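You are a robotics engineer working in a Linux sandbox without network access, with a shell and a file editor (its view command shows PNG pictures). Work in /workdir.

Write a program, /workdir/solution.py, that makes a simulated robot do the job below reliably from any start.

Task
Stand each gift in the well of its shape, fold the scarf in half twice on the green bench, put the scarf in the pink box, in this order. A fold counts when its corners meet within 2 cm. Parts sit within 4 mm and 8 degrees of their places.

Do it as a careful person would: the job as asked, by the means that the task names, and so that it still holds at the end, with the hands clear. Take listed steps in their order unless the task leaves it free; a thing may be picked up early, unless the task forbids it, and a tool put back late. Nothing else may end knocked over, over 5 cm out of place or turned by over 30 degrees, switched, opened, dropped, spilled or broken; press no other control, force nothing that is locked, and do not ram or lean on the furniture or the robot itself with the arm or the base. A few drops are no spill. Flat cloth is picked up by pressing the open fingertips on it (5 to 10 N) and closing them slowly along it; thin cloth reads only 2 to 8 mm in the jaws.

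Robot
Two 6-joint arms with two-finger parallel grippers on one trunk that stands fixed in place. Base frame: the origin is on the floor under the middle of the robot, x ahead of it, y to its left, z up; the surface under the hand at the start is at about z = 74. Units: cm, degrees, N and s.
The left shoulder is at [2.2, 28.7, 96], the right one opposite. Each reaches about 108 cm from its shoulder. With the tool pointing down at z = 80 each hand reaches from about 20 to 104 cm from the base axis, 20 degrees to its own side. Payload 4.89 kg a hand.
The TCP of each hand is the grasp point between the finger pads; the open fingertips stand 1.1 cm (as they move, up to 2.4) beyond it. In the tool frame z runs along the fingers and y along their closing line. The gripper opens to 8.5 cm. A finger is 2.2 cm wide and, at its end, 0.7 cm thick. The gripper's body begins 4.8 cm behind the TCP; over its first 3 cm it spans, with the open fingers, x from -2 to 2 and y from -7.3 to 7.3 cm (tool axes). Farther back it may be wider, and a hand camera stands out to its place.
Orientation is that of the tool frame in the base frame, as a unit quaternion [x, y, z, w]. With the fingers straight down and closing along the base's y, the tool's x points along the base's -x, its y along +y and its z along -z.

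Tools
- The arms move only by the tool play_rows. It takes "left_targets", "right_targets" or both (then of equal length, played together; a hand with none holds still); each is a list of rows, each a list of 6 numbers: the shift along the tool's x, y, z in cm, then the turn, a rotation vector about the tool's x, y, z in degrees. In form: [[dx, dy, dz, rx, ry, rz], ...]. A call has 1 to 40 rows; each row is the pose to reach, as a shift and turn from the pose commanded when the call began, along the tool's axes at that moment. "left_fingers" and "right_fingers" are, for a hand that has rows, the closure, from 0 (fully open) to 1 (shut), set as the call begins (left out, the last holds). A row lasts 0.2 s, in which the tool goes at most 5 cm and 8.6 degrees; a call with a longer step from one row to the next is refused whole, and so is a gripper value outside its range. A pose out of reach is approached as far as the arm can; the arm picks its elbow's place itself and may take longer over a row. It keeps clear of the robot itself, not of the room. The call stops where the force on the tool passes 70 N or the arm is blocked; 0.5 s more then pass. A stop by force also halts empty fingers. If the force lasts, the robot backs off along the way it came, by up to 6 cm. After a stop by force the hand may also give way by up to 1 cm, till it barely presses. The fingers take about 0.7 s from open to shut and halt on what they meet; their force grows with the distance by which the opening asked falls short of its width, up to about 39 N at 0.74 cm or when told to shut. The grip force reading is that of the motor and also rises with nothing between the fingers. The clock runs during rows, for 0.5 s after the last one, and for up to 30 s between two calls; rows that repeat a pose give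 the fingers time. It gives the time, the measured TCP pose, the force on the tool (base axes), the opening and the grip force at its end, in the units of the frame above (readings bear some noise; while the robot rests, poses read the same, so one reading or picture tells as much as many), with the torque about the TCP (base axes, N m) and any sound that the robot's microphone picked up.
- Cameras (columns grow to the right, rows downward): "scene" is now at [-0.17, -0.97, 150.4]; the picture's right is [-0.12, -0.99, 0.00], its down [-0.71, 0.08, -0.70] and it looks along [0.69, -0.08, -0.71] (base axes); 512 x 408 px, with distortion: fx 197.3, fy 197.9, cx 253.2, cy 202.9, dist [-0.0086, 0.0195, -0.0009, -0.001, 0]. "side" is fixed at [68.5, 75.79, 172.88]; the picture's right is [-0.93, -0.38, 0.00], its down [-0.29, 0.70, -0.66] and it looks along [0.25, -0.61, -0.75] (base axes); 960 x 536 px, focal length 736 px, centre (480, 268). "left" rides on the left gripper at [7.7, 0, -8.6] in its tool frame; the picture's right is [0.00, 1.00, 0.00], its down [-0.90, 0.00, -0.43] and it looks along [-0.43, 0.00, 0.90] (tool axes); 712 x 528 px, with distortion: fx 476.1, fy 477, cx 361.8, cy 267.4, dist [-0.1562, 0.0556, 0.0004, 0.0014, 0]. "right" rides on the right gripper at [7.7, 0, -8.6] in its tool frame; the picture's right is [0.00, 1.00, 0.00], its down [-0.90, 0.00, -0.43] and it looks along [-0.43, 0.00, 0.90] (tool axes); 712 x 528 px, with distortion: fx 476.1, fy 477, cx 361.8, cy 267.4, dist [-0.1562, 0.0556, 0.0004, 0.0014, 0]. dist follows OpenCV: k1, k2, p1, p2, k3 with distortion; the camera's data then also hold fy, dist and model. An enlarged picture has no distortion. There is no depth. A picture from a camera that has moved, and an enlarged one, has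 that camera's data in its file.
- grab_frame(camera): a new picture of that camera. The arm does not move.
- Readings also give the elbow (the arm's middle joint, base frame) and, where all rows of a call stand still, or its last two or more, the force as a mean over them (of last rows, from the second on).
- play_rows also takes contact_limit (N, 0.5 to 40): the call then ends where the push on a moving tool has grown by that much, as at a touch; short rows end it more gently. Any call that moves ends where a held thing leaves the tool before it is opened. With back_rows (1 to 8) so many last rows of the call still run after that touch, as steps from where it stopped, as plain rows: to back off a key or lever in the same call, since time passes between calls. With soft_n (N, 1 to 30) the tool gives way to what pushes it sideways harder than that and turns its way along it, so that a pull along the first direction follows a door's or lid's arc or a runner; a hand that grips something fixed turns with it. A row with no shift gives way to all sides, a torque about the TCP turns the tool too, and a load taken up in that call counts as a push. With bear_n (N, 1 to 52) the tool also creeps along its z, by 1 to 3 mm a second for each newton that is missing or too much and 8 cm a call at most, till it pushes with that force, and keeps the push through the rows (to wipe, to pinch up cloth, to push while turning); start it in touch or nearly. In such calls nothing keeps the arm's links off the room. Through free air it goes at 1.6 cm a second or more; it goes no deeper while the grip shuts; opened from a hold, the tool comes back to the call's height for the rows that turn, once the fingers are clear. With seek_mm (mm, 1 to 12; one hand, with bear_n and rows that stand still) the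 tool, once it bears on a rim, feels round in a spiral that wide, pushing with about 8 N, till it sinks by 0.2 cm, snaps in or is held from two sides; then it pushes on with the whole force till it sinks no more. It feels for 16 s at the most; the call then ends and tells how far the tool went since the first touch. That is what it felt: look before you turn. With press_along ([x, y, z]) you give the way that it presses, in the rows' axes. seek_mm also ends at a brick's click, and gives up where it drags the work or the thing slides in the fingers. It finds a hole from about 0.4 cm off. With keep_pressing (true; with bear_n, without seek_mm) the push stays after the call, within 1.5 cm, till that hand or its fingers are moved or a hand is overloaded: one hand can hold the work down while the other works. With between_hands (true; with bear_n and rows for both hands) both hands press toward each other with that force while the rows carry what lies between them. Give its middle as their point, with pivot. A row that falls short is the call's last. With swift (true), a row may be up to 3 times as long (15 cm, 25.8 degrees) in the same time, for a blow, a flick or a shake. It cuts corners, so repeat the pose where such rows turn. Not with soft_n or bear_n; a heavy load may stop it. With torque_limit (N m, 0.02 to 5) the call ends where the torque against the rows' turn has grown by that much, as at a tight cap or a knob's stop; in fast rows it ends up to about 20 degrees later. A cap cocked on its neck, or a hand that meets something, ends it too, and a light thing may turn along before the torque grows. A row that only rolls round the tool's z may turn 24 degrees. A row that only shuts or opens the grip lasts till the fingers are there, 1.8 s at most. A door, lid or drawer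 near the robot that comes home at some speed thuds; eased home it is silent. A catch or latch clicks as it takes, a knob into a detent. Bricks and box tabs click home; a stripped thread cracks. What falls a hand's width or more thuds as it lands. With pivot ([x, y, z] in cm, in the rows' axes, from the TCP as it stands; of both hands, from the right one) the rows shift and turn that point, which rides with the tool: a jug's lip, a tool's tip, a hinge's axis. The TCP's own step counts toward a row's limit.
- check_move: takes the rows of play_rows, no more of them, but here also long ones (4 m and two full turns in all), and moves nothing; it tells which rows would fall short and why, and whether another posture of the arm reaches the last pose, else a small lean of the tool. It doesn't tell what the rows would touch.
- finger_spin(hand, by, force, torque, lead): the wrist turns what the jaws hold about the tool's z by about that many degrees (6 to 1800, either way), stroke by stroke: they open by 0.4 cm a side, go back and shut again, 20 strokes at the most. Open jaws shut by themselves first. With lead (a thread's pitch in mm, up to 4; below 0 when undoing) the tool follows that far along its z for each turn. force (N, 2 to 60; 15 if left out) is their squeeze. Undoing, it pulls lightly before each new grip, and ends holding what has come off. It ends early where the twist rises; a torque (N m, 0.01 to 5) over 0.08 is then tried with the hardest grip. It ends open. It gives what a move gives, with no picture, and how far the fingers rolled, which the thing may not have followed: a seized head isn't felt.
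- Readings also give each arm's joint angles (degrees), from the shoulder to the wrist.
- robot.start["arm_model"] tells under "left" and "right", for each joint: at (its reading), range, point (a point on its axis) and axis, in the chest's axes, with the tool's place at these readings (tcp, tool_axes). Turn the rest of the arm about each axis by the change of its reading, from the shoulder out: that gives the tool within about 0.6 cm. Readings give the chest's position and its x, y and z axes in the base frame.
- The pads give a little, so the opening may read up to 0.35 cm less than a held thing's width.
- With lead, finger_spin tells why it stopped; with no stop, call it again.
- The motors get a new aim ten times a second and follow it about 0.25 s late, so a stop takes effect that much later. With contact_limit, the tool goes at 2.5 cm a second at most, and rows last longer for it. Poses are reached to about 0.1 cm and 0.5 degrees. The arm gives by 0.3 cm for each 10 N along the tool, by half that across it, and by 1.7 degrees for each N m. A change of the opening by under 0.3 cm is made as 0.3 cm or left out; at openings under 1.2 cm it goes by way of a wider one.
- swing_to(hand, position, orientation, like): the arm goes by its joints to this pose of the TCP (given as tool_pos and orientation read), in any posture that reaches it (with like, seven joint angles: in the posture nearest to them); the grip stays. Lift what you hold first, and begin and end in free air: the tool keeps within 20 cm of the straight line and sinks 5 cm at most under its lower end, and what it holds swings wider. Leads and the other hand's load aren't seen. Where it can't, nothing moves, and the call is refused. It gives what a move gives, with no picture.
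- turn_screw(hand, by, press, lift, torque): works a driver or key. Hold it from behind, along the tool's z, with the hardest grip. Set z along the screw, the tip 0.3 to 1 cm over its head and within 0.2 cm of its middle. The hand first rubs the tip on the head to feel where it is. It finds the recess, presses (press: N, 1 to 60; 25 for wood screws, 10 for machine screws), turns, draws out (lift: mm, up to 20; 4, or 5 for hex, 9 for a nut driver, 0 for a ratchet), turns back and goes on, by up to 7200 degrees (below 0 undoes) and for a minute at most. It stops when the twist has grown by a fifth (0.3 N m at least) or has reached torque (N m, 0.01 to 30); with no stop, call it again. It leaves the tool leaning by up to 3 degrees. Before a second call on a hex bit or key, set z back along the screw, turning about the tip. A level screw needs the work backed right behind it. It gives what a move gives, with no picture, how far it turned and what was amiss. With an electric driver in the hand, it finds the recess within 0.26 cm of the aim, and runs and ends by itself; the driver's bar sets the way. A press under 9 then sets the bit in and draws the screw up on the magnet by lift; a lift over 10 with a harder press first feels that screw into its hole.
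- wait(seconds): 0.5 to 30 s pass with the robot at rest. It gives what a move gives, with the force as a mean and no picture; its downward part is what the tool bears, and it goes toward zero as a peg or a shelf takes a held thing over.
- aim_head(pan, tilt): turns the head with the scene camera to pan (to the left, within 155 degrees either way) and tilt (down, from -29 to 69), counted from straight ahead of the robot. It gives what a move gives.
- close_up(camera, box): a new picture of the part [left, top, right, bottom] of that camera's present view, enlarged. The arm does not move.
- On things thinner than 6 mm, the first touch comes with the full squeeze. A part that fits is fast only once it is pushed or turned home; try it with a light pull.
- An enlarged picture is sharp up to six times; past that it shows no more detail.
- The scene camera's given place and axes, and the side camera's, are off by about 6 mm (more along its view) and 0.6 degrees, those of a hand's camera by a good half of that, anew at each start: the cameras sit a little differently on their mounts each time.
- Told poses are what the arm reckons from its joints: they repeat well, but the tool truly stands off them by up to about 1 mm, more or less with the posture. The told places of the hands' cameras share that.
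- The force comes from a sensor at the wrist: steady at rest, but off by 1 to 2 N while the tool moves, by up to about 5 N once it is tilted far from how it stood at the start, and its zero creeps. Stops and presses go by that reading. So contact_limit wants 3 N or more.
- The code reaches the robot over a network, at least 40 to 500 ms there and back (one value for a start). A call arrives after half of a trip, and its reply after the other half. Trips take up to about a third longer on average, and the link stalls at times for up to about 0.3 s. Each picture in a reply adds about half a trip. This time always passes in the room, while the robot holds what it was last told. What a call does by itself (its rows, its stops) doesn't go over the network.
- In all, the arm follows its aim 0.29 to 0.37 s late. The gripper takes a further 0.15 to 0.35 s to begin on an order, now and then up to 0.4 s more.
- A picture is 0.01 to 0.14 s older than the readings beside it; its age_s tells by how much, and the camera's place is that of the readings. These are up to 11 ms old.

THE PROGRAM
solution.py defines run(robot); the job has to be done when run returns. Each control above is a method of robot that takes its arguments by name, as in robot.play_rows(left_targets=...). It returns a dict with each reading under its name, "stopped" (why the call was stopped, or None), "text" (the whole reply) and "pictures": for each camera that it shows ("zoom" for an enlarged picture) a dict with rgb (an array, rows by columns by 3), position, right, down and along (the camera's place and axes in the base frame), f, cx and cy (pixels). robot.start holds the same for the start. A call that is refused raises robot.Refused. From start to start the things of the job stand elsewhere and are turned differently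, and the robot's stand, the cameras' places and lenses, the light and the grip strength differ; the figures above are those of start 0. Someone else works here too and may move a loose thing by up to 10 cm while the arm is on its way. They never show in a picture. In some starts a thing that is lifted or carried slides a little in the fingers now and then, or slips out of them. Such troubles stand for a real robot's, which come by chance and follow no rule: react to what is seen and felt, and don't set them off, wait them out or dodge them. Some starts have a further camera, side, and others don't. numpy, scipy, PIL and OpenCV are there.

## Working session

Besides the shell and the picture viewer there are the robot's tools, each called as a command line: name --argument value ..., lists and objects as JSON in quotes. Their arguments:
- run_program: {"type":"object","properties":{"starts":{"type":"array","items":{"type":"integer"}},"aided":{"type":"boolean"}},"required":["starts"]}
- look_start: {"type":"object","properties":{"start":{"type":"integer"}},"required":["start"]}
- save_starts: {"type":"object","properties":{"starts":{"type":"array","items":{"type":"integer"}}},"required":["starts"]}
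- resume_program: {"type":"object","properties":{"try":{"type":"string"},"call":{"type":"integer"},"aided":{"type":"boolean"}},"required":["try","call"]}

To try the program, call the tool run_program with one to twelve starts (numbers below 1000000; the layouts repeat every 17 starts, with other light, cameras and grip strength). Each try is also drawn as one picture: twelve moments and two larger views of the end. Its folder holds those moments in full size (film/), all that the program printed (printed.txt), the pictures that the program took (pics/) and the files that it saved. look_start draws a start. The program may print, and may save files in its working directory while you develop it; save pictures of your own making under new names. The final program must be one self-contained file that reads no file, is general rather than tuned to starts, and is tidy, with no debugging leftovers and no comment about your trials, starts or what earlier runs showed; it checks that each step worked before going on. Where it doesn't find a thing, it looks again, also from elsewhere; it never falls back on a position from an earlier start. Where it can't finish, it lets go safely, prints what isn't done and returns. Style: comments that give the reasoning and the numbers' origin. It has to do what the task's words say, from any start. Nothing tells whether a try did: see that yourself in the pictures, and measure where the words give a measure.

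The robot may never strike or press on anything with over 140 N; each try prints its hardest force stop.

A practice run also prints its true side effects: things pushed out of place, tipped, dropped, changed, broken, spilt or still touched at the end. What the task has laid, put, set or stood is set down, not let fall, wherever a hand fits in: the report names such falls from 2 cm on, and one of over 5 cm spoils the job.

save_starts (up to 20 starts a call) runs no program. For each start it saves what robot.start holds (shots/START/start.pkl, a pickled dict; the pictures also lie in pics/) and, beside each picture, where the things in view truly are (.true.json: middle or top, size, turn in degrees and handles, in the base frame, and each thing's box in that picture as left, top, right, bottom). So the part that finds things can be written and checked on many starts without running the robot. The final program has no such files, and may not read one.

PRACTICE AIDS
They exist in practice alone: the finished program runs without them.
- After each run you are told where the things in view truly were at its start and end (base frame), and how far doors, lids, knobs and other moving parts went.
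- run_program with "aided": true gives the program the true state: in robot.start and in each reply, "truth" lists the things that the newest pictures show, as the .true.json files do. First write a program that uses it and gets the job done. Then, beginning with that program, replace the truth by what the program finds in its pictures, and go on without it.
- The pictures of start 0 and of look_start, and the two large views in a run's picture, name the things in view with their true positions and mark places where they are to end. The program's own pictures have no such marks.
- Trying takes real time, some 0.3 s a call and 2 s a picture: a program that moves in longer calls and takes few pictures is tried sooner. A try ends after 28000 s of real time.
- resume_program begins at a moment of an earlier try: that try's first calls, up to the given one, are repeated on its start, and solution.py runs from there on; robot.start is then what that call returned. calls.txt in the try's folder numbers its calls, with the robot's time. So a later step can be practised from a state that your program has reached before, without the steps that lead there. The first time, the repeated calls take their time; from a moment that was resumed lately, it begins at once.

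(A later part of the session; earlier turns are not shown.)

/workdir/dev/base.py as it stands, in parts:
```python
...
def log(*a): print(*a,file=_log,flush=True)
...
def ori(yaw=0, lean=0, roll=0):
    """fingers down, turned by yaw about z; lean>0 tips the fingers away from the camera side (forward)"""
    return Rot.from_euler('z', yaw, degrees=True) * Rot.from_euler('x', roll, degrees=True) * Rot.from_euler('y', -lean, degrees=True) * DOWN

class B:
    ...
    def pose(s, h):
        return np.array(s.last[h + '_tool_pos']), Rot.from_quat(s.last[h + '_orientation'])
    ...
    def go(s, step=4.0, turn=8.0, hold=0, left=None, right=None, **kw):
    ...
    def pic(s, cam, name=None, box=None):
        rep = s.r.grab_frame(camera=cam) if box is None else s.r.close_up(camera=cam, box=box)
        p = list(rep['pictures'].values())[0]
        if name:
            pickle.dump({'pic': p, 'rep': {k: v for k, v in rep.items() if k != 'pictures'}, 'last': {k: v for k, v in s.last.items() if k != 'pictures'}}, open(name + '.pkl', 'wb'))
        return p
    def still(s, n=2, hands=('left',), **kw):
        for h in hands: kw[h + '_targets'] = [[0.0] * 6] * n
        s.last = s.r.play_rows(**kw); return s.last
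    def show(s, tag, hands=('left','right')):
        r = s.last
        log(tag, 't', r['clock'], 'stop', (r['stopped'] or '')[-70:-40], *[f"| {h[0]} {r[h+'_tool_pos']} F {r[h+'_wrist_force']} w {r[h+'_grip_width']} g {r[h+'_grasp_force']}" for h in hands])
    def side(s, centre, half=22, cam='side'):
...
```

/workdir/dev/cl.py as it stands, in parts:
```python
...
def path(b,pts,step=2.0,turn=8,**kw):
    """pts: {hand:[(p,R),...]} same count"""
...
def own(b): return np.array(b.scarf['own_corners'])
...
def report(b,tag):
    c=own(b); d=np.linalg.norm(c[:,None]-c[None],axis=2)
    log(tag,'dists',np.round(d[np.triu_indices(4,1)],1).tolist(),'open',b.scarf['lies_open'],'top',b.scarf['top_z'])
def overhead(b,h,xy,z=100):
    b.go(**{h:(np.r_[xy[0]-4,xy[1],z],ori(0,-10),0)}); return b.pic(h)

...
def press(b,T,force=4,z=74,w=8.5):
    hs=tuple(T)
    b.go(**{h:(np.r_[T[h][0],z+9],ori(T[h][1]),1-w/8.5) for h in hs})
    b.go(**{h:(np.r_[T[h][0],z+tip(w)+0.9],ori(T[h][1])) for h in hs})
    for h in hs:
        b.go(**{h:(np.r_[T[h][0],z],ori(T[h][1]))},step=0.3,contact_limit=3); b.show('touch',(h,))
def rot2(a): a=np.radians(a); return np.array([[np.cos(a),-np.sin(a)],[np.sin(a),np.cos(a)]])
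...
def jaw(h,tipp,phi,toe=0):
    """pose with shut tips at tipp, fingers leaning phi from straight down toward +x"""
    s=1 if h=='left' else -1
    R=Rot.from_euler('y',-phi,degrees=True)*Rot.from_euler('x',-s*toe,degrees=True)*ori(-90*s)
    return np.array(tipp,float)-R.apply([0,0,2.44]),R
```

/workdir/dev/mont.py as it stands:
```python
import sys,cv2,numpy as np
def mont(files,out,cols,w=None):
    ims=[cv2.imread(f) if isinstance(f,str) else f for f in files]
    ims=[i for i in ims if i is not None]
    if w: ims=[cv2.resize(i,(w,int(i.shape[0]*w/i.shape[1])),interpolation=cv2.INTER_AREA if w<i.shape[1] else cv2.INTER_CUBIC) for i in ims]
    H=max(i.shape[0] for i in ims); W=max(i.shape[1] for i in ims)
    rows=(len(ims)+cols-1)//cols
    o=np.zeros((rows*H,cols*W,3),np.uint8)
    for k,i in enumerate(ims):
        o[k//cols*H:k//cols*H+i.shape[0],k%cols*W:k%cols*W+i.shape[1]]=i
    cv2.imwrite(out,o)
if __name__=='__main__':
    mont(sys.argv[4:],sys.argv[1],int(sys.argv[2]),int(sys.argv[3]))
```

View /workdir/v/a.png

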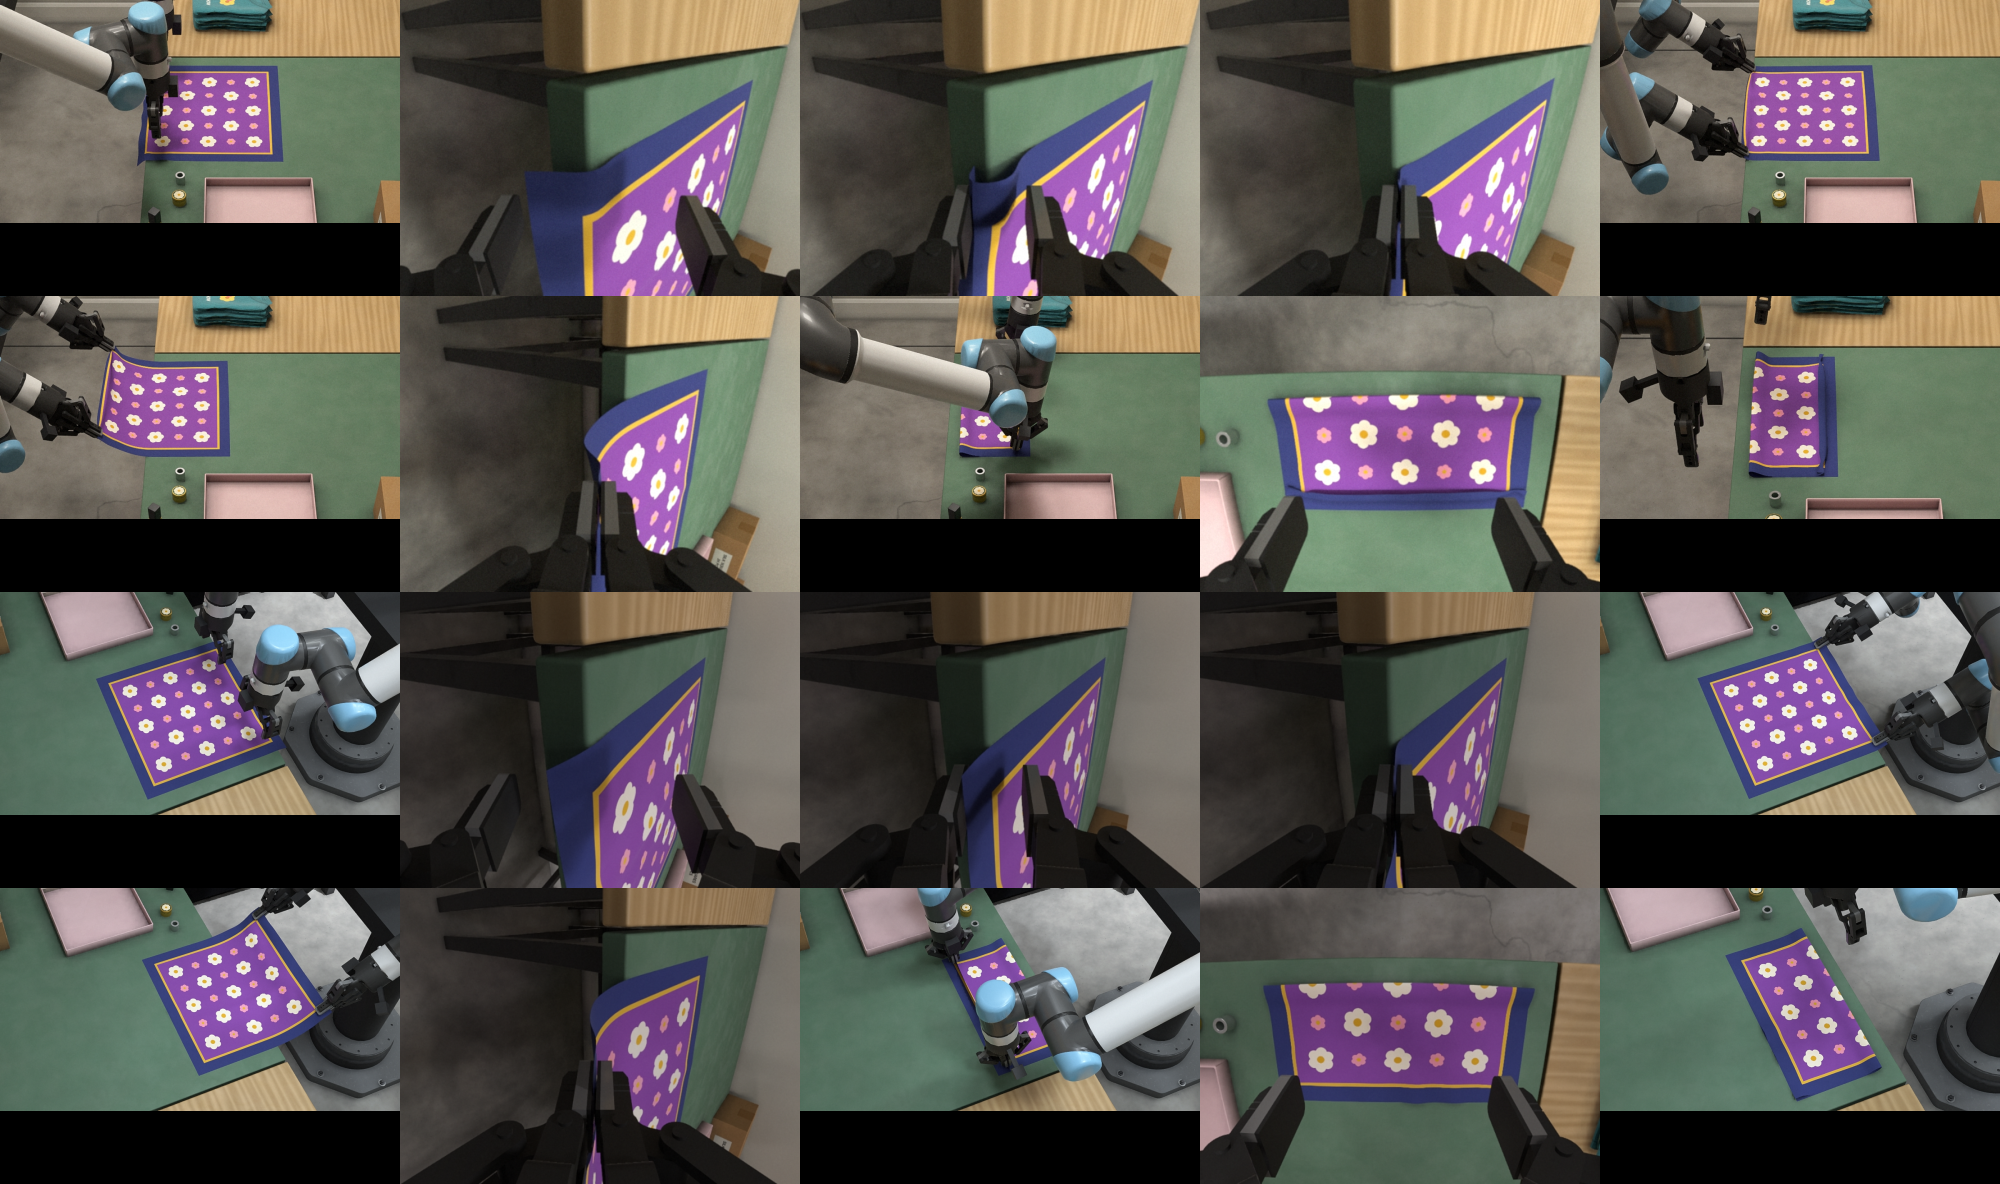

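```bash
cd /workdir; ls; ls dev runs; cat dev/base.py; cat dev/cl.py; cat dev/e7.py
```

```text
dev
pics
runs
shots
solution.py
start0
v
dev:
base.py
cl.py
counter
e1.py
e2.py
e3.py
e4.py
e5.py
e6.py
e7.py
mont.py
summ.py

runs:
002_start0
003_start0
004_start0
004_start17
005_start34
005_start51
005_start68
005_start85
006_start19
006_start2
007_start19
007_start2
008_start2
009_start2
010_start19
010_start2
010_start36
010_start53
011_start19
011_start2
import numpy as np, cv2, pickle, time
from scipy.spatial.transform import Rotation as Rot, Slerp

_log=open('log.txt','w')
def log(*a): print(*a,file=_log,flush=True)
DOWN = Rot.from_quat([0, 1, 0, 0])
def ori(yaw=0, lean=0, roll=0):
    """fingers down, turned by yaw about z; lean>0 tips the fingers away from the camera side (forward)"""
    return Rot.from_euler('z', yaw, degrees=True) * Rot.from_euler('x', roll, degrees=True) * Rot.from_euler('y', -lean, degrees=True) * DOWN

class B:
    def __init__(s, robot):
        s.r = robot; s.last = robot.start; s.n = 0
    def pose(s, h):
        return np.array(s.last[h + '_tool_pos']), Rot.from_quat(s.last[h + '_orientation'])
    def rows(s, h, p, R, n):
        p0, R0 = s.pose(h)
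        d = R0.inv().apply(np.array(p) - p0); w = (R0.inv() * R).as_rotvec(degrees=True)
        return [list(map(float, np.r_[d, w] * k / n)) for k in range(1, n + 1)]
    def need(s, h, p, R, step=4.0, turn=8.0):
        p0, R0 = s.pose(h)
        return max(1, int(np.ceil(max(np.linalg.norm(np.array(p) - p0) / step, np.degrees((R0.inv() * R).magnitude()) / turn))))
    def go(s, step=4.0, turn=8.0, hold=0, left=None, right=None, **kw):
        t = {h: v for h, v in (('left', left), ('right', right)) if v is not None}
        n = max(s.need(h, v[0], v[1], step, turn) for h, v in t.items())
        for h, v in t.items():
            rows = s.rows(h, v[0], v[1], n)
            kw[h + '_targets'] = rows + [rows[-1]] * hold
            if len(v) > 2: kw[h + '_fingers'] = v[2]
        s.last = s.r.play_rows(**kw)
        return s.last
    def pic(s, cam, name=None, box=None):
        rep = s.r.grab_frame(camera=cam) if box is None else s.r.close_up(camera=cam, box=box)
        p = list(rep['pictures'].values())[0]
        if name:
            pickle.dump({'pic': p, 'rep': {k: v for k, v in rep.items() if k != 'pictures'}, 'last': {k: v for k, v in s.last.items() if k != 'pictures'}}, open(name + '.pkl', 'wb'))
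        return p
    def still(s, n=2, hands=('left',), **kw):
        for h in hands: kw[h + '_targets'] = [[0.0] * 6] * n
        s.last = s.r.play_rows(**kw); return s.last
    def show(s, tag, hands=('left','right')):
        r = s.last
        log(tag, 't', r['clock'], 'stop', (r['stopped'] or '')[-70:-40], *[f"| {h[0]} {r[h+'_tool_pos']} F {r[h+'_wrist_force']} w {r[h+'_grip_width']} g {r[h+'_grasp_force']}" for h in hands])
    def side(s, centre, half=22, cam='side'):
        if not hasattr(s,'sp'): s.sp = s.r.start['pictures'].get(cam) or s.r.grab_frame(camera=cam)['pictures'][cam]
        p = s.sp
        d = np.array(centre) - p['position']; z = d @ p['along']
        u = p['cx'] + p['f'] * (d @ p['right']) / z; v = p['cy'] + p['f'] * (d @ p['down']) / z; r = p['f'] * half / z
        H, W = p['rgb'].shape[:2]
        rep = s.r.close_up(camera=cam, box=[int(max(0, u - r * 1.5)), int(max(0, v - r)), int(min(W, u + r * 1.5)), int(min(H, v + r))])
        for t in rep.get('truth', []):
            if t['name'] == 'scarf': log('   scarf', {k: v for k, v in t.items() if k not in ('name', 'box','corners')}); s.scarf = t
        return rep
import os,re
def variant(): return int(re.search(r'start(\d+)',os.getcwd()).group(1))//17
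def tip(w): return np.interp(w,[0,1.72,3.04,4.25,6.44,8.5],[2.44,2.42,2.37,2.22,1.8,1.1])
def pinch(b,h,xy,yaw,w0=8.5,force=7,stepw=1.0,pics=True,z=74):
    P=np.array([xy[0],xy[1],z+tip(w0)+1.0])
    b.go(**{h:(P+[0,0,7],ori(yaw),1-w0/8.5)})
    b.go(**{h:(P,ori(yaw))})
    b.go(**{h:(P-[0,0,2],ori(yaw))},step=0.3,contact_limit=3); b.show('touch',(h,))
    b.still(2,(h,),bear_n=force)
    ws=list(np.arange(w0-stepw,1.0,-stepw))+[0]
    for i,w in enumerate(ws):
        b.still(2,(h,),bear_n=force,**{h+'_fingers':1-w/8.5})
        if pics and i==len(ws)//2: b.pic(h)
    b.show('close',(h,))
    if pics: b.pic(h)
    return P
def corners0(robot):
    c=np.array([t for t in robot.start['truth'] if t['name']=='scarf'][0]['own_corners'])[:,:2]
    c=c[np.argsort(c[:,0])]; n=c[:2][np.argsort(c[:2,1])]; f=c[2:][np.argsort(c[2:,1])]
    return n[0],n[1],f[0],f[1]
def watch(b,at,frm):
    """point the right hand's camera at a place"""
    d=np.array(at,float)-np.array(frm,float); yaw=np.degrees(np.arctan2(d[1],d[0])); el=np.degrees(np.arctan2(np.hypot(d[0],d[1]),-d[2]))
    R=ori(yaw,el-25.5+-8); b.go(right=(np.array(frm)-R.apply([7.7,0,-8.6]),R,0))
def path(b,pts,step=2.0,turn=8,**kw):
    """pts: {hand:[(p,R),...]} same count"""
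    hs=list(pts); n=len(pts[hs[0]]); rows={h:[] for h in hs}; cur={h:b.pose(h) for h in hs}; st=dict(cur)
    for i in range(n):
        m=max(max(np.linalg.norm(np.array(pts[h][i][0])-cur[h][0])/step,np.degrees((cur[h][1].inv()*pts[h][i][1]).magnitude())/turn) for h in hs); m=max(1,int(np.ceil(m)))
        for h in hs:
            p1,R1=np.array(pts[h][i][0],float),pts[h][i][1]; p0,R0=cur[h]; w=(R0.inv()*R1).as_rotvec()
            for k in range(1,m+1):
                p=p0+(p1-p0)*k/m; R=R0*Rot.from_rotvec(w*k/m)
                rows[h].append((p,R))
            cur[h]=(p1,R1)
    N=len(rows[hs[0]])
    for a in range(0,N,40):
        args=dict(kw)
        for h in hs:
            p0,R0=b.pose(h)
            args[h+'_targets']=[list(map(float,np.r_[R0.inv().apply(p-p0),(R0.inv()*R).as_rotvec(degrees=True)])) for p,R in rows[h][a:a+40]]
        b.last=b.r.play_rows(**args)
    return b.last
def pinch2(b,T,force=7,stepw=1.0,z=74):
    hs=tuple(T)
    b.go(**{h:(np.r_[T[h][0],z+9],ori(T[h][1]),0) for h in hs})
    b.go(**{h:(np.r_[T[h][0],z+2.3],ori(T[h][1])) for h in hs})
    for h in hs:
        b.go(**{h:(np.r_[T[h][0],z],ori(T[h][1]))},step=0.3,contact_limit=3); b.show('touch',(h,))
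    b.still(2,hs,bear_n=force); b.show('bear',hs)
    ws=[7.5,6.4,5.2,3.8,2.2,0]
    for i,w in enumerate(ws):
        b.still(2,hs,bear_n=force,**{h+'_fingers':1-w/8.5 for h in hs})
    b.show('close',hs)
def own(b): return np.array(b.scarf['own_corners'])
def unit(v): return v/np.linalg.norm(v)
def ang(v): return np.degrees(np.arctan2(v[1],v[0]))
def tilt(R,f,phi):
    """lean R so that the fingers point against f (the hand leads)"""
    return Rot.from_rotvec(np.radians(phi)*np.cross([0,0,1],np.r_[f,0]))*R
def lay(b,G,f,phi=45,z=74,run=20,pics=None,zend=3.3):
    """G: hand->(end xy, R upright); lay along f"""
    def at(d,h_,ph): return {h:(np.r_[G[h][0]+f*d,z+h_],tilt(G[h][1],f,ph)) for h in G}
    def thru(*l,**kw): path(b,{h:[at(*q)[h] for q in l] for h in G},**kw); b.show('moved',tuple(G))
    path(b,{h:[(np.r_[b.pose(h)[0][:2],z+22],b.pose(h)[1])] for h in G},step=2)
    thru((-run,22,0),step=2)
    if pics is not None: b.side(pics)
    thru((-run+2,18,0),(-run+11,9,phi*.6),(-3,zend,phi),(0,zend,phi),step=1.5)
    if pics is not None: b.side(pics)
    b.go(**{h:v+(0.75,) for h,v in at(0,zend,phi).items()},hold=3)
    thru((4,zend+3,phi),(6,zend+12,0),step=2)
def report(b,tag):
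    c=own(b); d=np.linalg.norm(c[:,None]-c[None],axis=2)
    log(tag,'dists',np.round(d[np.triu_indices(4,1)],1).tolist(),'open',b.scarf['lies_open'],'top',b.scarf['top_z'])
def overhead(b,h,xy,z=100):
    b.go(**{h:(np.r_[xy[0]-4,xy[1],z],ori(0,-10),0)}); return b.pic(h)

def lay2(b,G,f,prof,z=74,pics=None,rel=0.75):
    def at(d,h_,ph): return {h:(np.r_[G[h][0]+f*d,z+h_],tilt(G[h][1],f,ph)) for h in G}
    def thru(*l,**kw): path(b,{h:[at(*q)[h] for q in l] for h in G},**kw); b.show('moved',tuple(G))
    path(b,{h:[(np.r_[b.pose(h)[0][:2],z+22],b.pose(h)[1])] for h in G},step=2.5)
    thru(prof[0],step=2.5)
    if pics is not None: b.side(pics,30)
    thru(*prof[1:],step=2)
    if pics is not None: b.side(pics)
    d,zend,phi=prof[-1]
    b.go(**{h:v+(rel,) for h,v in at(*prof[-1]).items()},hold=3)
    thru((d+4,zend+3,phi),(d+6,zend+12,0),step=3)
def nextvar():
    f='/workdir/dev/counter'; k=int(open(f).read()); open(f,'w').write(str(k+1)); return k
def press(b,T,force=4,z=74,w=8.5):
    hs=tuple(T)
    b.go(**{h:(np.r_[T[h][0],z+9],ori(T[h][1]),1-w/8.5) for h in hs})
    b.go(**{h:(np.r_[T[h][0],z+tip(w)+0.9],ori(T[h][1])) for h in hs})
    for h in hs:
        b.go(**{h:(np.r_[T[h][0],z],ori(T[h][1]))},step=0.3,contact_limit=3); b.show('touch',(h,))
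def rot2(a): a=np.radians(a); return np.array([[np.cos(a),-np.sin(a)],[np.sin(a),np.cos(a)]])
def drag(b,T,c0,c1,da,force=4,spread=0,step=1.5,n=1):
    hs=tuple(T); z={h:b.pose(h)[0][2] for h in hs}; pts={h:[] for h in hs}; m=np.mean([T[h][0] for h in hs],0)
    for i in range(1,n+1):
        s=i/n
        for h in hs:
            q=T[h][0]+(unit(T[h][0]-m)*spread*s if spread else 0)
            pts[h].append((np.r_[c0+(c1-c0)*s+rot2(da*s)@(q-c0),z[h]],ori(T[h][1]+da*s)))
    path(b,pts,step=step,bear_n=force); b.show('dragged')
    path(b,{h:[(b.pose(h)[0]+[0,0,6],b.pose(h)[1])] for h in hs},step=3)
def jaw(h,tipp,phi,toe=0):
    """pose with shut tips at tipp, fingers leaning phi from straight down toward +x"""
    s=1 if h=='left' else -1
    R=Rot.from_euler('y',-phi,degrees=True)*Rot.from_euler('x',-s*toe,degrees=True)*ori(-90*s)
    return np.array(tipp,float)-R.apply([0,0,2.44]),R
def run(robot):
    b = B(robot); k=variant(); XE=58.5
    over,phi=[(3.3,62),(4.0,50)][k]
    NR,NL,FR,FL=corners0(robot); u=unit(NL-NR); f=np.array([u[1],-u[0]]); a=ang(f); M=(NR+NL)/2
    T={'left':(NL+f*6-u*6.5,a),'right':(NR+f*6+u*6.5,a)}
    press(b,T); Y=6.0
    drag(b,T,M,np.array([XE-over,Y]),-a,spread=0.45)
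    b.side([70,5,74],28); c=own(b); ys={'left':c[0,1]-2,'right':c[1,1]+2}
    path(b,{h:[jaw(h,[XE-5,ys[h],84],30),jaw(h,[XE-5,ys[h],76],phi)] for h in ys},step=4); b.show('before')
    b.go(**{h:jaw(h,[XE-.4,ys[h],74.1],phi)+(0.15,) for h in ys},step=2); b.show('at'); log([b.last[h+'_joint angles'] for h in ys])
    b.pic('left')
    b.still(4,('left','right'),left_fingers=0.7,right_fingers=0.7); b.pic('left')
    b.still(4,('left','right'),left_fingers=1,right_fingers=1); b.show('shut'); b.pic('left'); b.side([70,5,74],28)
    g=over-0.4; r=18-g; xc=XE+2
    path(b,{h:[jaw(h,[XE-4,ys[h],76],phi),jaw(h,[xc-r*np.cos(.4),ys[h],74+r*np.sin(.4)],50)] for h in ys},step=1.5); b.show('pulled')
    b.side([70,5,74],28); b.pic('left'); c=own(b)
    end={'left':c[3]+[-g,-2,0.8],'right':c[2]+[-g,2,0.8]}; xc=(end['left'][0]+end['right'][0])/2-r
    pts={h:[] for h in ys}
    for t in np.linspace(0.6,np.pi-0.35,7):
        s=(t-.4)/(np.pi-.4)
        for h in ys: pts[h].append(jaw(h,[xc-r*np.cos(t)*0.97,ys[h]*(1-s)+end[h][1]*s,74+r*np.sin(t)*0.85],50*(1-s)-10*s))
    for h in ys: pts[h].append(jaw(h,end[h],-10))
    path(b,pts,step=2); b.show('over'); b.side([70,5,74],28)
    b.still(4,('left','right'),left_fingers=0,right_fingers=0)
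    path(b,{h:[(b.pose(h)[0]+[0,0,12],b.pose(h)[1])] for h in ys},step=3)
    b.go(right=([55,-30,100],ori(0)),left=([66,Y,100],ori(0)));  overhead(b,'left',[68,Y]); b.side([70,5,76]); report(b,'fold1')
```

View /workdir/start0/pics/000_side.png

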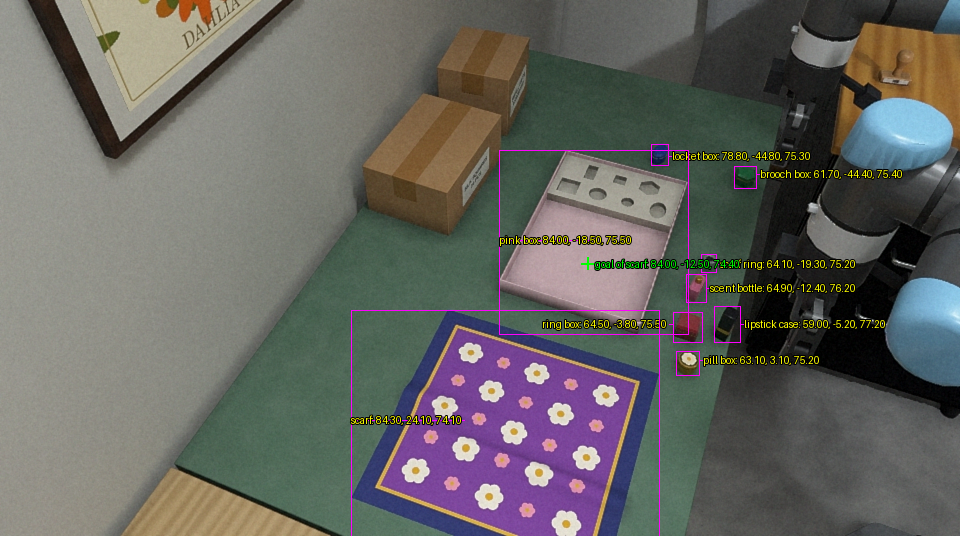

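```bash
cd /workdir; ls runs/011_start2 runs/011_start2/pics; cat runs/011_start2/calls.txt | cut -c1-150; cat runs/011_start2/log.txt; cat shots/0/pics/*scene.true.json | head -c 6000
```

```text
runs/011_start2:
calls.txt
film
film.png
log.txt
pics
printed.txt
solution.py

runs/011_start2/pics:
000_left.json
000_left.png
000_right.json
000_right.png
000_scene.json
000_scene.png
000_side.json
000_side.png
009_zoom.json
009_zoom.png
013_left.json
013_left.png
015_left.json
015_left.png
018_left.json
018_left.png
019_zoom.json
019_zoom.png
021_zoom.json
021_zoom.png
022_left.json
022_left.png
025_zoom.json
025_zoom.png
031_left.json
031_left.png
032_zoom.json
032_zoom.png
1 4.1 s play_rows
2 6.2 s play_rows
3 8.0 s play_rows
4 9.8 s play_rows
5 12.1 s play_rows
6 13.4 s play_rows
7 13.7 s close_up
8 18.0 s play_rows
9 19.5 s play_rows
10 19.8 s grab_frame
11 22.5 s play_rows
12 22.8 s grab_frame
13 25.3 s play_rows
14 25.6 s grab_frame
15 26.1 s close_up
16 29.0 s play_rows
17 29.3 s close_up
18 29.8 s grab_frame
19 35.2 s play_rows
20 35.6 s close_up
21 38.5 s play_rows
22 40.2 s play_rows
23 43.6 s play_rows
24 44.9 s play_rows
25 45.2 s grab_frame
26 45.6 s close_up
touch t 8.0 stop ommanded pose now lies on the  | l [68.58, 15.59, 75.2] F [-0.2, -0.5, 1.7] w 8.51 g 0.4
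touch t 9.8 stop ommanded pose now lies on the  | r [71.6, -6.3, 75.21] F [0.1, 0.2, 1.4] w 8.51 g 0.4
dragged t 12.1 stop  | l [61.26, 17.5, 75.18] F [1.8, -1.4, 4.8] w 8.55 g 0.4 | r [61.26, -5.52, 75.19] F [1.7, 0.3, 3.4] w 8.51 g 0.4
   scarf {'centre': [73.1, 5.9, 74.0], 'top_z': 74.5, 'own_corners': [[55.1, 23.7, 73.5], [55.3, -12.0, 73.5], [91.0, -12.1, 74.0], [91.0, 23.9, 74.0]], 'lies_open': 1.0}
before t 18.0 stop  | l [51.35, 21.71, 77.25] F [-1.9, -0.3, 0.2] w 8.51 g 0.1 | r [51.38, -9.98, 77.29] F [-0.7, -0.8, -0.9] w 8.51 g 0.0
at t 19.5 stop  | l [55.87, 21.7, 75.19] F [-2.2, -0.4, -0.1] w 7.25 g 0.1 | r [55.94, -9.96, 75.17] F [-0.8, -1.2, -1.2] w 7.25 g 0.2
[[13.0, 62.3, 0.0, 132.6, 256.2, 101.4, -83.9], [30.0, 60.0, 0.0, 121.9, 240.2, 116.0, -74.6]]
shut t 25.3 stop  | l [55.53, 21.7, 75.25] F [-12.5, 0.5, -0.8] w 0.15 g 25.2 | r [55.5, -9.95, 75.25] F [-12.9, -2.3, -0.2] w 0.15 g 24.5
   scarf {'centre': [72.8, 5.9, 74.1], 'top_z': 75.4, 'own_corners': [[55.2, 23.7, 75.4], [55.3, -11.9, 75.3], [90.7, -12.1, 74.0], [90.7, 23.9, 74.0]], 'lies_open': 0.99}
pulled t 29.0 stop  | l [45.06, 21.63, 81.27] F [-1.7, -0.2, -0.1] w 0.15 g 24.9 | r [45.04, -10.07, 81.25] F [-0.5, -0.5, -1.2] w 0.15 g 25.3
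   scarf {'centre': [60.7, 5.8, 75.3], 'top_z': 81.5, 'own_corners': [[44.8, 23.6, 81.5], [44.8, -12.0, 81.4], [78.3, -12.3, 74.0], [78.3, 23.7, 74.0]], 'lies_open': 0.96}
over t 35.2 stop  | l [75.84, 21.75, 77.22] F [0.1, -0.4, -0.2] w 0.15 g 24.5 | r [75.86, -10.24, 77.23] F [0.2, 0.2, 0.4] w 0.15 g 24.9
   scarf {'centre': [69.7, 5.7, 74.4], 'top_z': 77.4, 'own_corners': [[75.9, 23.7, 77.4], [75.9, -12.2, 77.4], [78.4, -12.3, 74.0], [78.4, 23.7, 74.0]], 'lies_open': 0.49}
   scarf {'centre': [69.8, 5.7, 74.1], 'top_z': 75.3, 'own_corners': [[78.6, 23.4, 74.6], [78.2, -12.2, 74.1], [78.3, -12.3, 74.0], [78.4, 23.7, 74.0]], 'lies_open': 0.51}
fold1 dists [35.6, 35.7, 0.7, 0.2, 35.9, 36.0] open 0.51 top 75.3
{"time_s": 0.0, "things": [{"name": "ring box", "centre": [64.5, -3.8, 75.5], "size": [3.6, 3.6, 3.0], "yaw": -91.0, "tilt": 0, "foot_top_z": [74.0, 77.0], "box": [241, 211, 248, 220]}, {"name": "scent bottle", "centre": [64.9, -12.4, 76.2], "size": [3.8, 1.8, 4.3], "yaw": -100.0, "tilt": 0, "foot_top_z": [74.0, 78.3], "box": [258, 208, 266, 216]}, {"name": "pill box", "centre": [63.1, 3.1, 75.2], "size": [3.2, 3.2, 2.4], "yaw": -67.0, "tilt": 0, "foot_top_z": [74.0, 76.4], "box": [228, 215, 234, 223]}, {"name": "lipstick case", "centre": [59.0, -5.2, 77.2], "size": [2.1, 2.1, 6.4], "yaw": -105.0, "tilt": 0, "foot_top_z": [74.0, 80.4], "box": [246, 216, 251, 228]}, {"name": "scarf ring", "centre": [64.1, -19.3, 75.2], "size": [2.2, 2.2, 2.4], "yaw": -83.0, "tilt": 0, "foot_top_z": [74.0, 76.4], "box": [273, 211, 278, 217]}, {"name": "brooch box", "centre": [61.7, -44.4, 75.4], "size": [4.0, 3.5, 2.7], "yaw": 164.0, "tilt": 0, "foot_top_z": [74.0, 76.7], "box": [321, 208, 330, 217]}, {"name": "locket box", "centre": [78.8, -44.8, 75.3], "size": [4.2, 2.8, 2.6], "yaw":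 -104.0, "tilt": 0, "foot_top_z": [74.0, 76.6], "box": [311, 187, 320, 193]}, {"name": "scarf", "centre": [84.3, 24.1, 74.1], "corners": [[66.8, 5.9, 74.0], [102.8, 6.8, 74.0], [101.8, 42.3, 74.0], [65.8, 41.1, 74.0]], "top_z": 75.5, "own_corners": [[65.8, 41.1, 74.0], [66.8, 5.9, 74.0], [102.8, 6.8, 74.0], [101.8, 42.3, 74.0]], "lies_open": 1.0, "box": [154, 173, 225, 223]}, {"name": "green bench", "top": [92.7, -12.5, 74.0], "size": [118.0, 68.5], "yaw": -90.0}, {"name": "pink box", "top": [84.0, -12.5, 74.4], "size": [24.0, 23.8], "yaw": -90.0}, {"name": "pink box", "centre": [84.0, -18.5, 75.5], "size": [36.7, 24.5, 3.0], "yaw": -90.0, "tilt": 0, "foot_top_z": [74.0, 77.0], "box": [235, 170, 305, 207]}]}
```

```bash
cd /workdir; cat > dev/e8.py <<'E'
def run(robot):
    b = B(robot); XE=58.5; over=3.3; phi=62
    b.side([70,5,74],28); c=own(b)[:,:2]
    C=np.array([69.5,5.7])
    T={'left':(C+[0,10],-90),'right':(C-[0,10],90)}
    press(b,T)
    hs=tuple(T); z={h:b.pose(h)[0][2] for h in hs}; pts={h:[] for h in hs}
    for s,cx in [(0.1,72),(0.2,74),(0.3,75),(0.4,76),(0.5,76.5),(0.6,76.5),(0.7,76.5),(0.8,76),(0.9,75),(1,73.2)]:
        for h in hs: pts[h].append((np.r_[np.array([cx,5.7])+rot2(-90*s)@(T[h][0]-C),z[h]],ori(T[h][1]-90*s)))
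    path(b,pts,step=1.5,bear_n=4); b.show('turned')
    b.side([72,5,74],28)
    path(b,{h:[(b.pose(h)[0]+[0,0,8],b.pose(h)[1])] for h in hs},step=3)
    b.go(left=([70,25,100],ori(-90)),right=([60,-20,100],ori(90)))
    b.side([72,5,74],28); report(b,'turned')
E
cat dev/base.py dev/cl.py dev/e8.py > solution.py
```

```text
(no output)
```

resume_program --try "011_start2" --call 24 --aided true

```text
start 2: the program ran to its end; ended at 66 s after 11 calls; force stops 0; side effects: none; picture: runs/012_start2/film.png
truly, at the start (base frame, cm): ring box middle [65.0, -48.8, 75.5], turned -170.0 degrees; scent bottle middle [80.0, -67.4, 76.2], turned -59.0 degrees; pill box middle [66.0, -25.0, 75.2], turned -168.0 degrees; lipstick case middle [61.2, -33.4, 77.2], turned 146.0 degrees; scarf ring middle [66.1, -18.8, 75.2], turned -141.0 degrees; brooch box middle [64.8, -70.1, 75.4], turned -99.0 degrees; locket box middle [67.5, -59.5, 75.3], turned 179.0 degrees; scarf middle [82.0, 6.3, 74.1], its own corners [[61.7, 21.1, 74.0], [66.6, -13.7, 74.0], [102.3, -8.7, 74.0], [97.3, 26.4, 74.0]], 100% lying open; green bench top [92.7, -32.5, 74.0], turned -90.0 degrees; pink box top [84.0, -32.5, 74.4], turned -90.0 degrees; pink box middle [84.0, -38.5, 75.5], turned -90.0 degrees
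truly, at the end (base frame, cm): ring box middle [65.0, -48.8, 75.5], turned -170.0 degrees; scent bottle middle [80.0, -67.4, 76.2], turned -59.0 degrees; pill box middle [66.0, -25.0, 75.2], turned -168.0 degrees; lipstick case middle [61.2, -33.4, 77.2], turned 146.0 degrees; scarf ring middle [66.1, -18.8, 75.2], turned -141.0 degrees; brooch box middle [64.8, -70.1, 75.4], turned -99.0 degrees; locket box middle [67.5, -59.5, 75.3], turned 179.0 degrees; scarf middle [73.3, 5.4, 74.1], its own corners [[91.0, -3.2, 74.1], [55.5, -3.2, 74.1], [55.5, -3.4, 73.7], [91.4, -2.8, 74.0]], 51% lying open; green bench top [92.7, -32.5, 74.0], turned -90.0 degrees; pink box top [84.0, -32.5, 74.4], turned -90.0 degrees; folded teal t-shirt middle [78.6, 48.0, 79.2], turned -91.0 degrees; folded teal t-shirt middle [79.3, 47.4, 77.1], turned -89.0 degrees; folded teal t-shirt middle [79.2, 47.7, 75.0], turned -89.0 degrees; pink box middle [84.0, -38.5, 75.5], turned -90.0 degrees
```

```bash
cd /workdir; cat runs/012_start2/log.txt; ls runs/012_start2/pics; python3 dev/mont.py v/a.png 2 700 runs/012_start2/pics/*zoom.png
```

```text
   scarf {'centre': [69.8, 5.7, 74.1], 'top_z': 75.3, 'own_corners': [[78.6, 23.4, 74.6], [78.2, -12.2, 74.1], [78.3, -12.3, 74.0], [78.4, 23.7, 74.0]], 'lies_open': 0.51}
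touch t 52.4 stop ommanded pose now lies on the  | l [69.56, 15.69, 75.25] F [-0.2, -0.3, 1.0] w 8.51 g 0.1
touch t 54.2 stop ommanded pose now lies on the  | r [69.55, -4.33, 75.26] F [-0.2, -0.2, 1.0] w 8.51 g 0.4
turned t 59.5 stop  | l [83.31, 5.75, 75.22] F [0.8, 0.7, 2.6] w 8.51 g 0.4 | r [63.18, 5.63, 75.18] F [0.9, -1.0, 3.4] w 8.55 g 0.8
   scarf {'centre': [73.3, 5.4, 74.1], 'top_z': 75.4, 'own_corners': [[91.0, -3.2, 74.1], [55.5, -3.3, 73.9], [55.5, -3.4, 73.7], [91.4, -2.8, 74.0]], 'lies_open': 0.51}
   scarf {'centre': [73.3, 5.4, 74.1], 'top_z': 75.4, 'own_corners': [[91.0, -3.2, 74.1], [55.5, -3.2, 74.1], [55.5, -3.4, 73.7], [91.4, -2.8, 74.0]], 'lies_open': 0.51}
turned dists [35.5, 35.5, 0.6, 0.4, 35.9, 35.9] open 0.51 top 75.4
032_side.json
032_side.png
033_zoom.json
033_zoom.png
042_zoom.json
042_zoom.png
046_zoom.json
046_zoom.png
```

View /workdir/v/a.png

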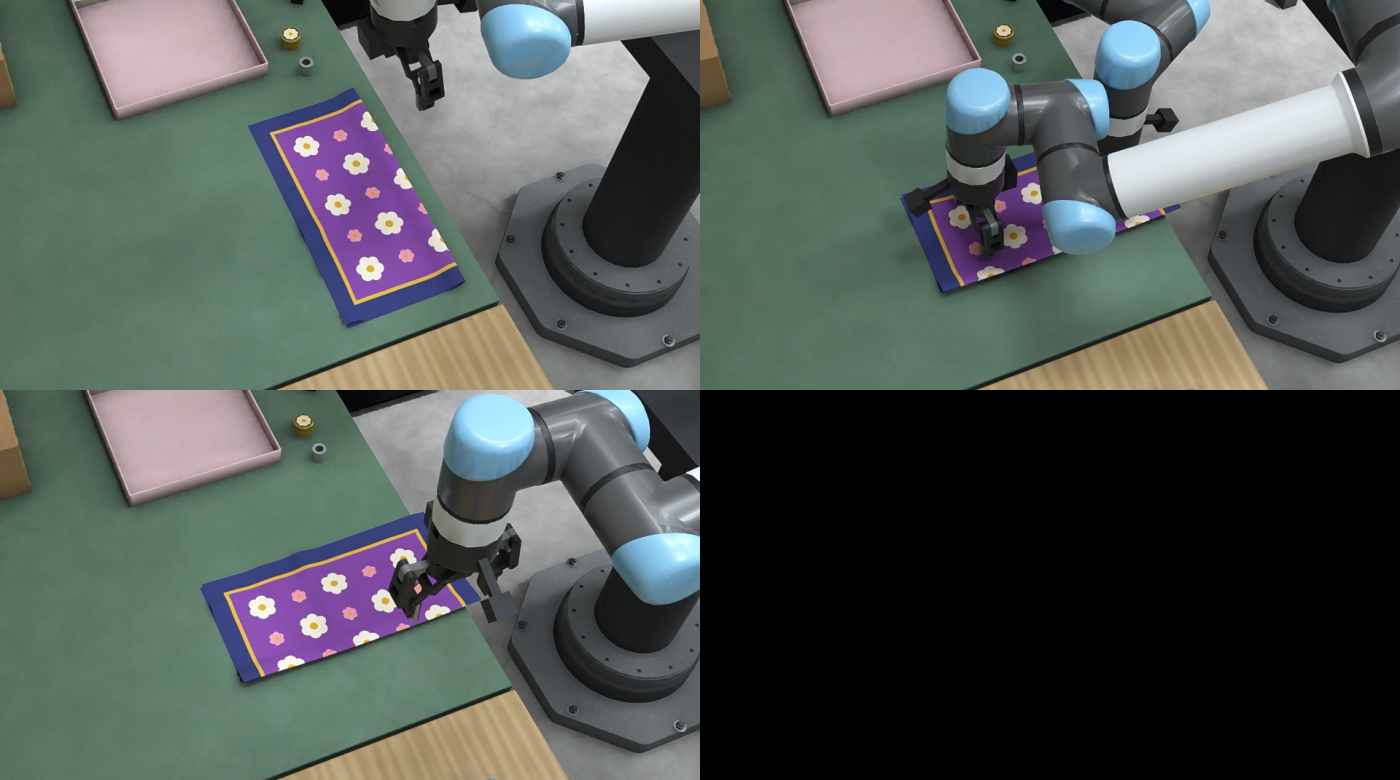

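```bash
cd /workdir; cat runs/012_start2/calls.txt | tail -13; cat > dev/e9.py <<'E'
def run(robot):
    b = B(robot); XE=58.5; over=3.0; phi=62; toe=15
    b.side([70,5,74],28); c=own(b)
    ys={'left':12.3,'right':-1.2}; J=lambda h,p,ph: jaw(h,p,ph,toe)
    path(b,{h:[J(h,[XE-5,ys[h]+(4 if h=='left' else -4),88],30),J(h,[XE-5,ys[h],76],phi)] for h in ys},step=4); b.show('before'); log(b.last['text'])
    b.go(**{h:J(h,[XE-.9,ys[h],74.1],phi)+(0.15,) for h in ys},step=2); b.show('at'); log([b.last[h+'_joint angles'] for h in ys])
    b.pic('left'); b.side([60,5,80],28)
    b.still(4,('left','right'),left_fingers=0.7,right_fingers=0.7); b.pic('left')
    b.still(4,('left','right'),left_fingers=1,right_fingers=1); b.show('shut'); b.pic('left'); b.side([70,5,74],28)
    g=over-0.9; r=18-g; xc=XE+2
    path(b,{h:[J(h,[XE-4,ys[h],76],phi),J(h,[xc-r*np.cos(.4),ys[h],74+r*np.sin(.4)],50)] for h in ys},step=1.5); b.show('pulled')
    b.side([70,5,74],28); b.pic('left'); c=own(b)
    far=(c[0]+c[3])/2; far[2]=74
    end={'left':far+[-g,15.5,0.8],'right':far+[-g,2,0.8]}; xc=(end['left'][0]+end['right'][0])/2-r
    pts={h:[] for h in ys}
    for t in np.linspace(0.6,np.pi-0.35,7):
        s=(t-.4)/(np.pi-.4)
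        for h in ys: pts[h].append(J(h,[xc-r*np.cos(t)*0.97,ys[h]*(1-s)+end[h][1]*s,74+r*np.sin(t)*0.85],50*(1-s)-10*s))
    for h in ys: pts[h].append(J(h,end[h],-10))
    path(b,pts,step=2); b.show('over'); b.side([70,5,74],28)
    b.still(4,('left','right'),left_fingers=0,right_fingers=0)
    path(b,{h:[(b.pose(h)[0]+[0,0,12],b.pose(h)[1])] for h in ys},step=3)
    b.go(right=([55,-30,100],ori(0)),left=([66,5,100],ori(0)));  overhead(b,'left',[68,5]);b.go(left=([50,30,100],ori(0))); b.side([70,5,76]); report(b,'fold2')
E
cat dev/base.py dev/cl.py dev/e9.py > solution.py
```

```text
23 43.6 s play_rows
24 44.9 s play_rows
25 45.2 s grab_frame
26 45.7 s close_up
27 49.1 s play_rows
28 50.6 s play_rows
29 52.4 s play_rows
30 54.2 s play_rows
31 59.5 s play_rows
32 59.8 s close_up
33 61.6 s play_rows
34 65.0 s play_rows
35 65.3 s close_up
```

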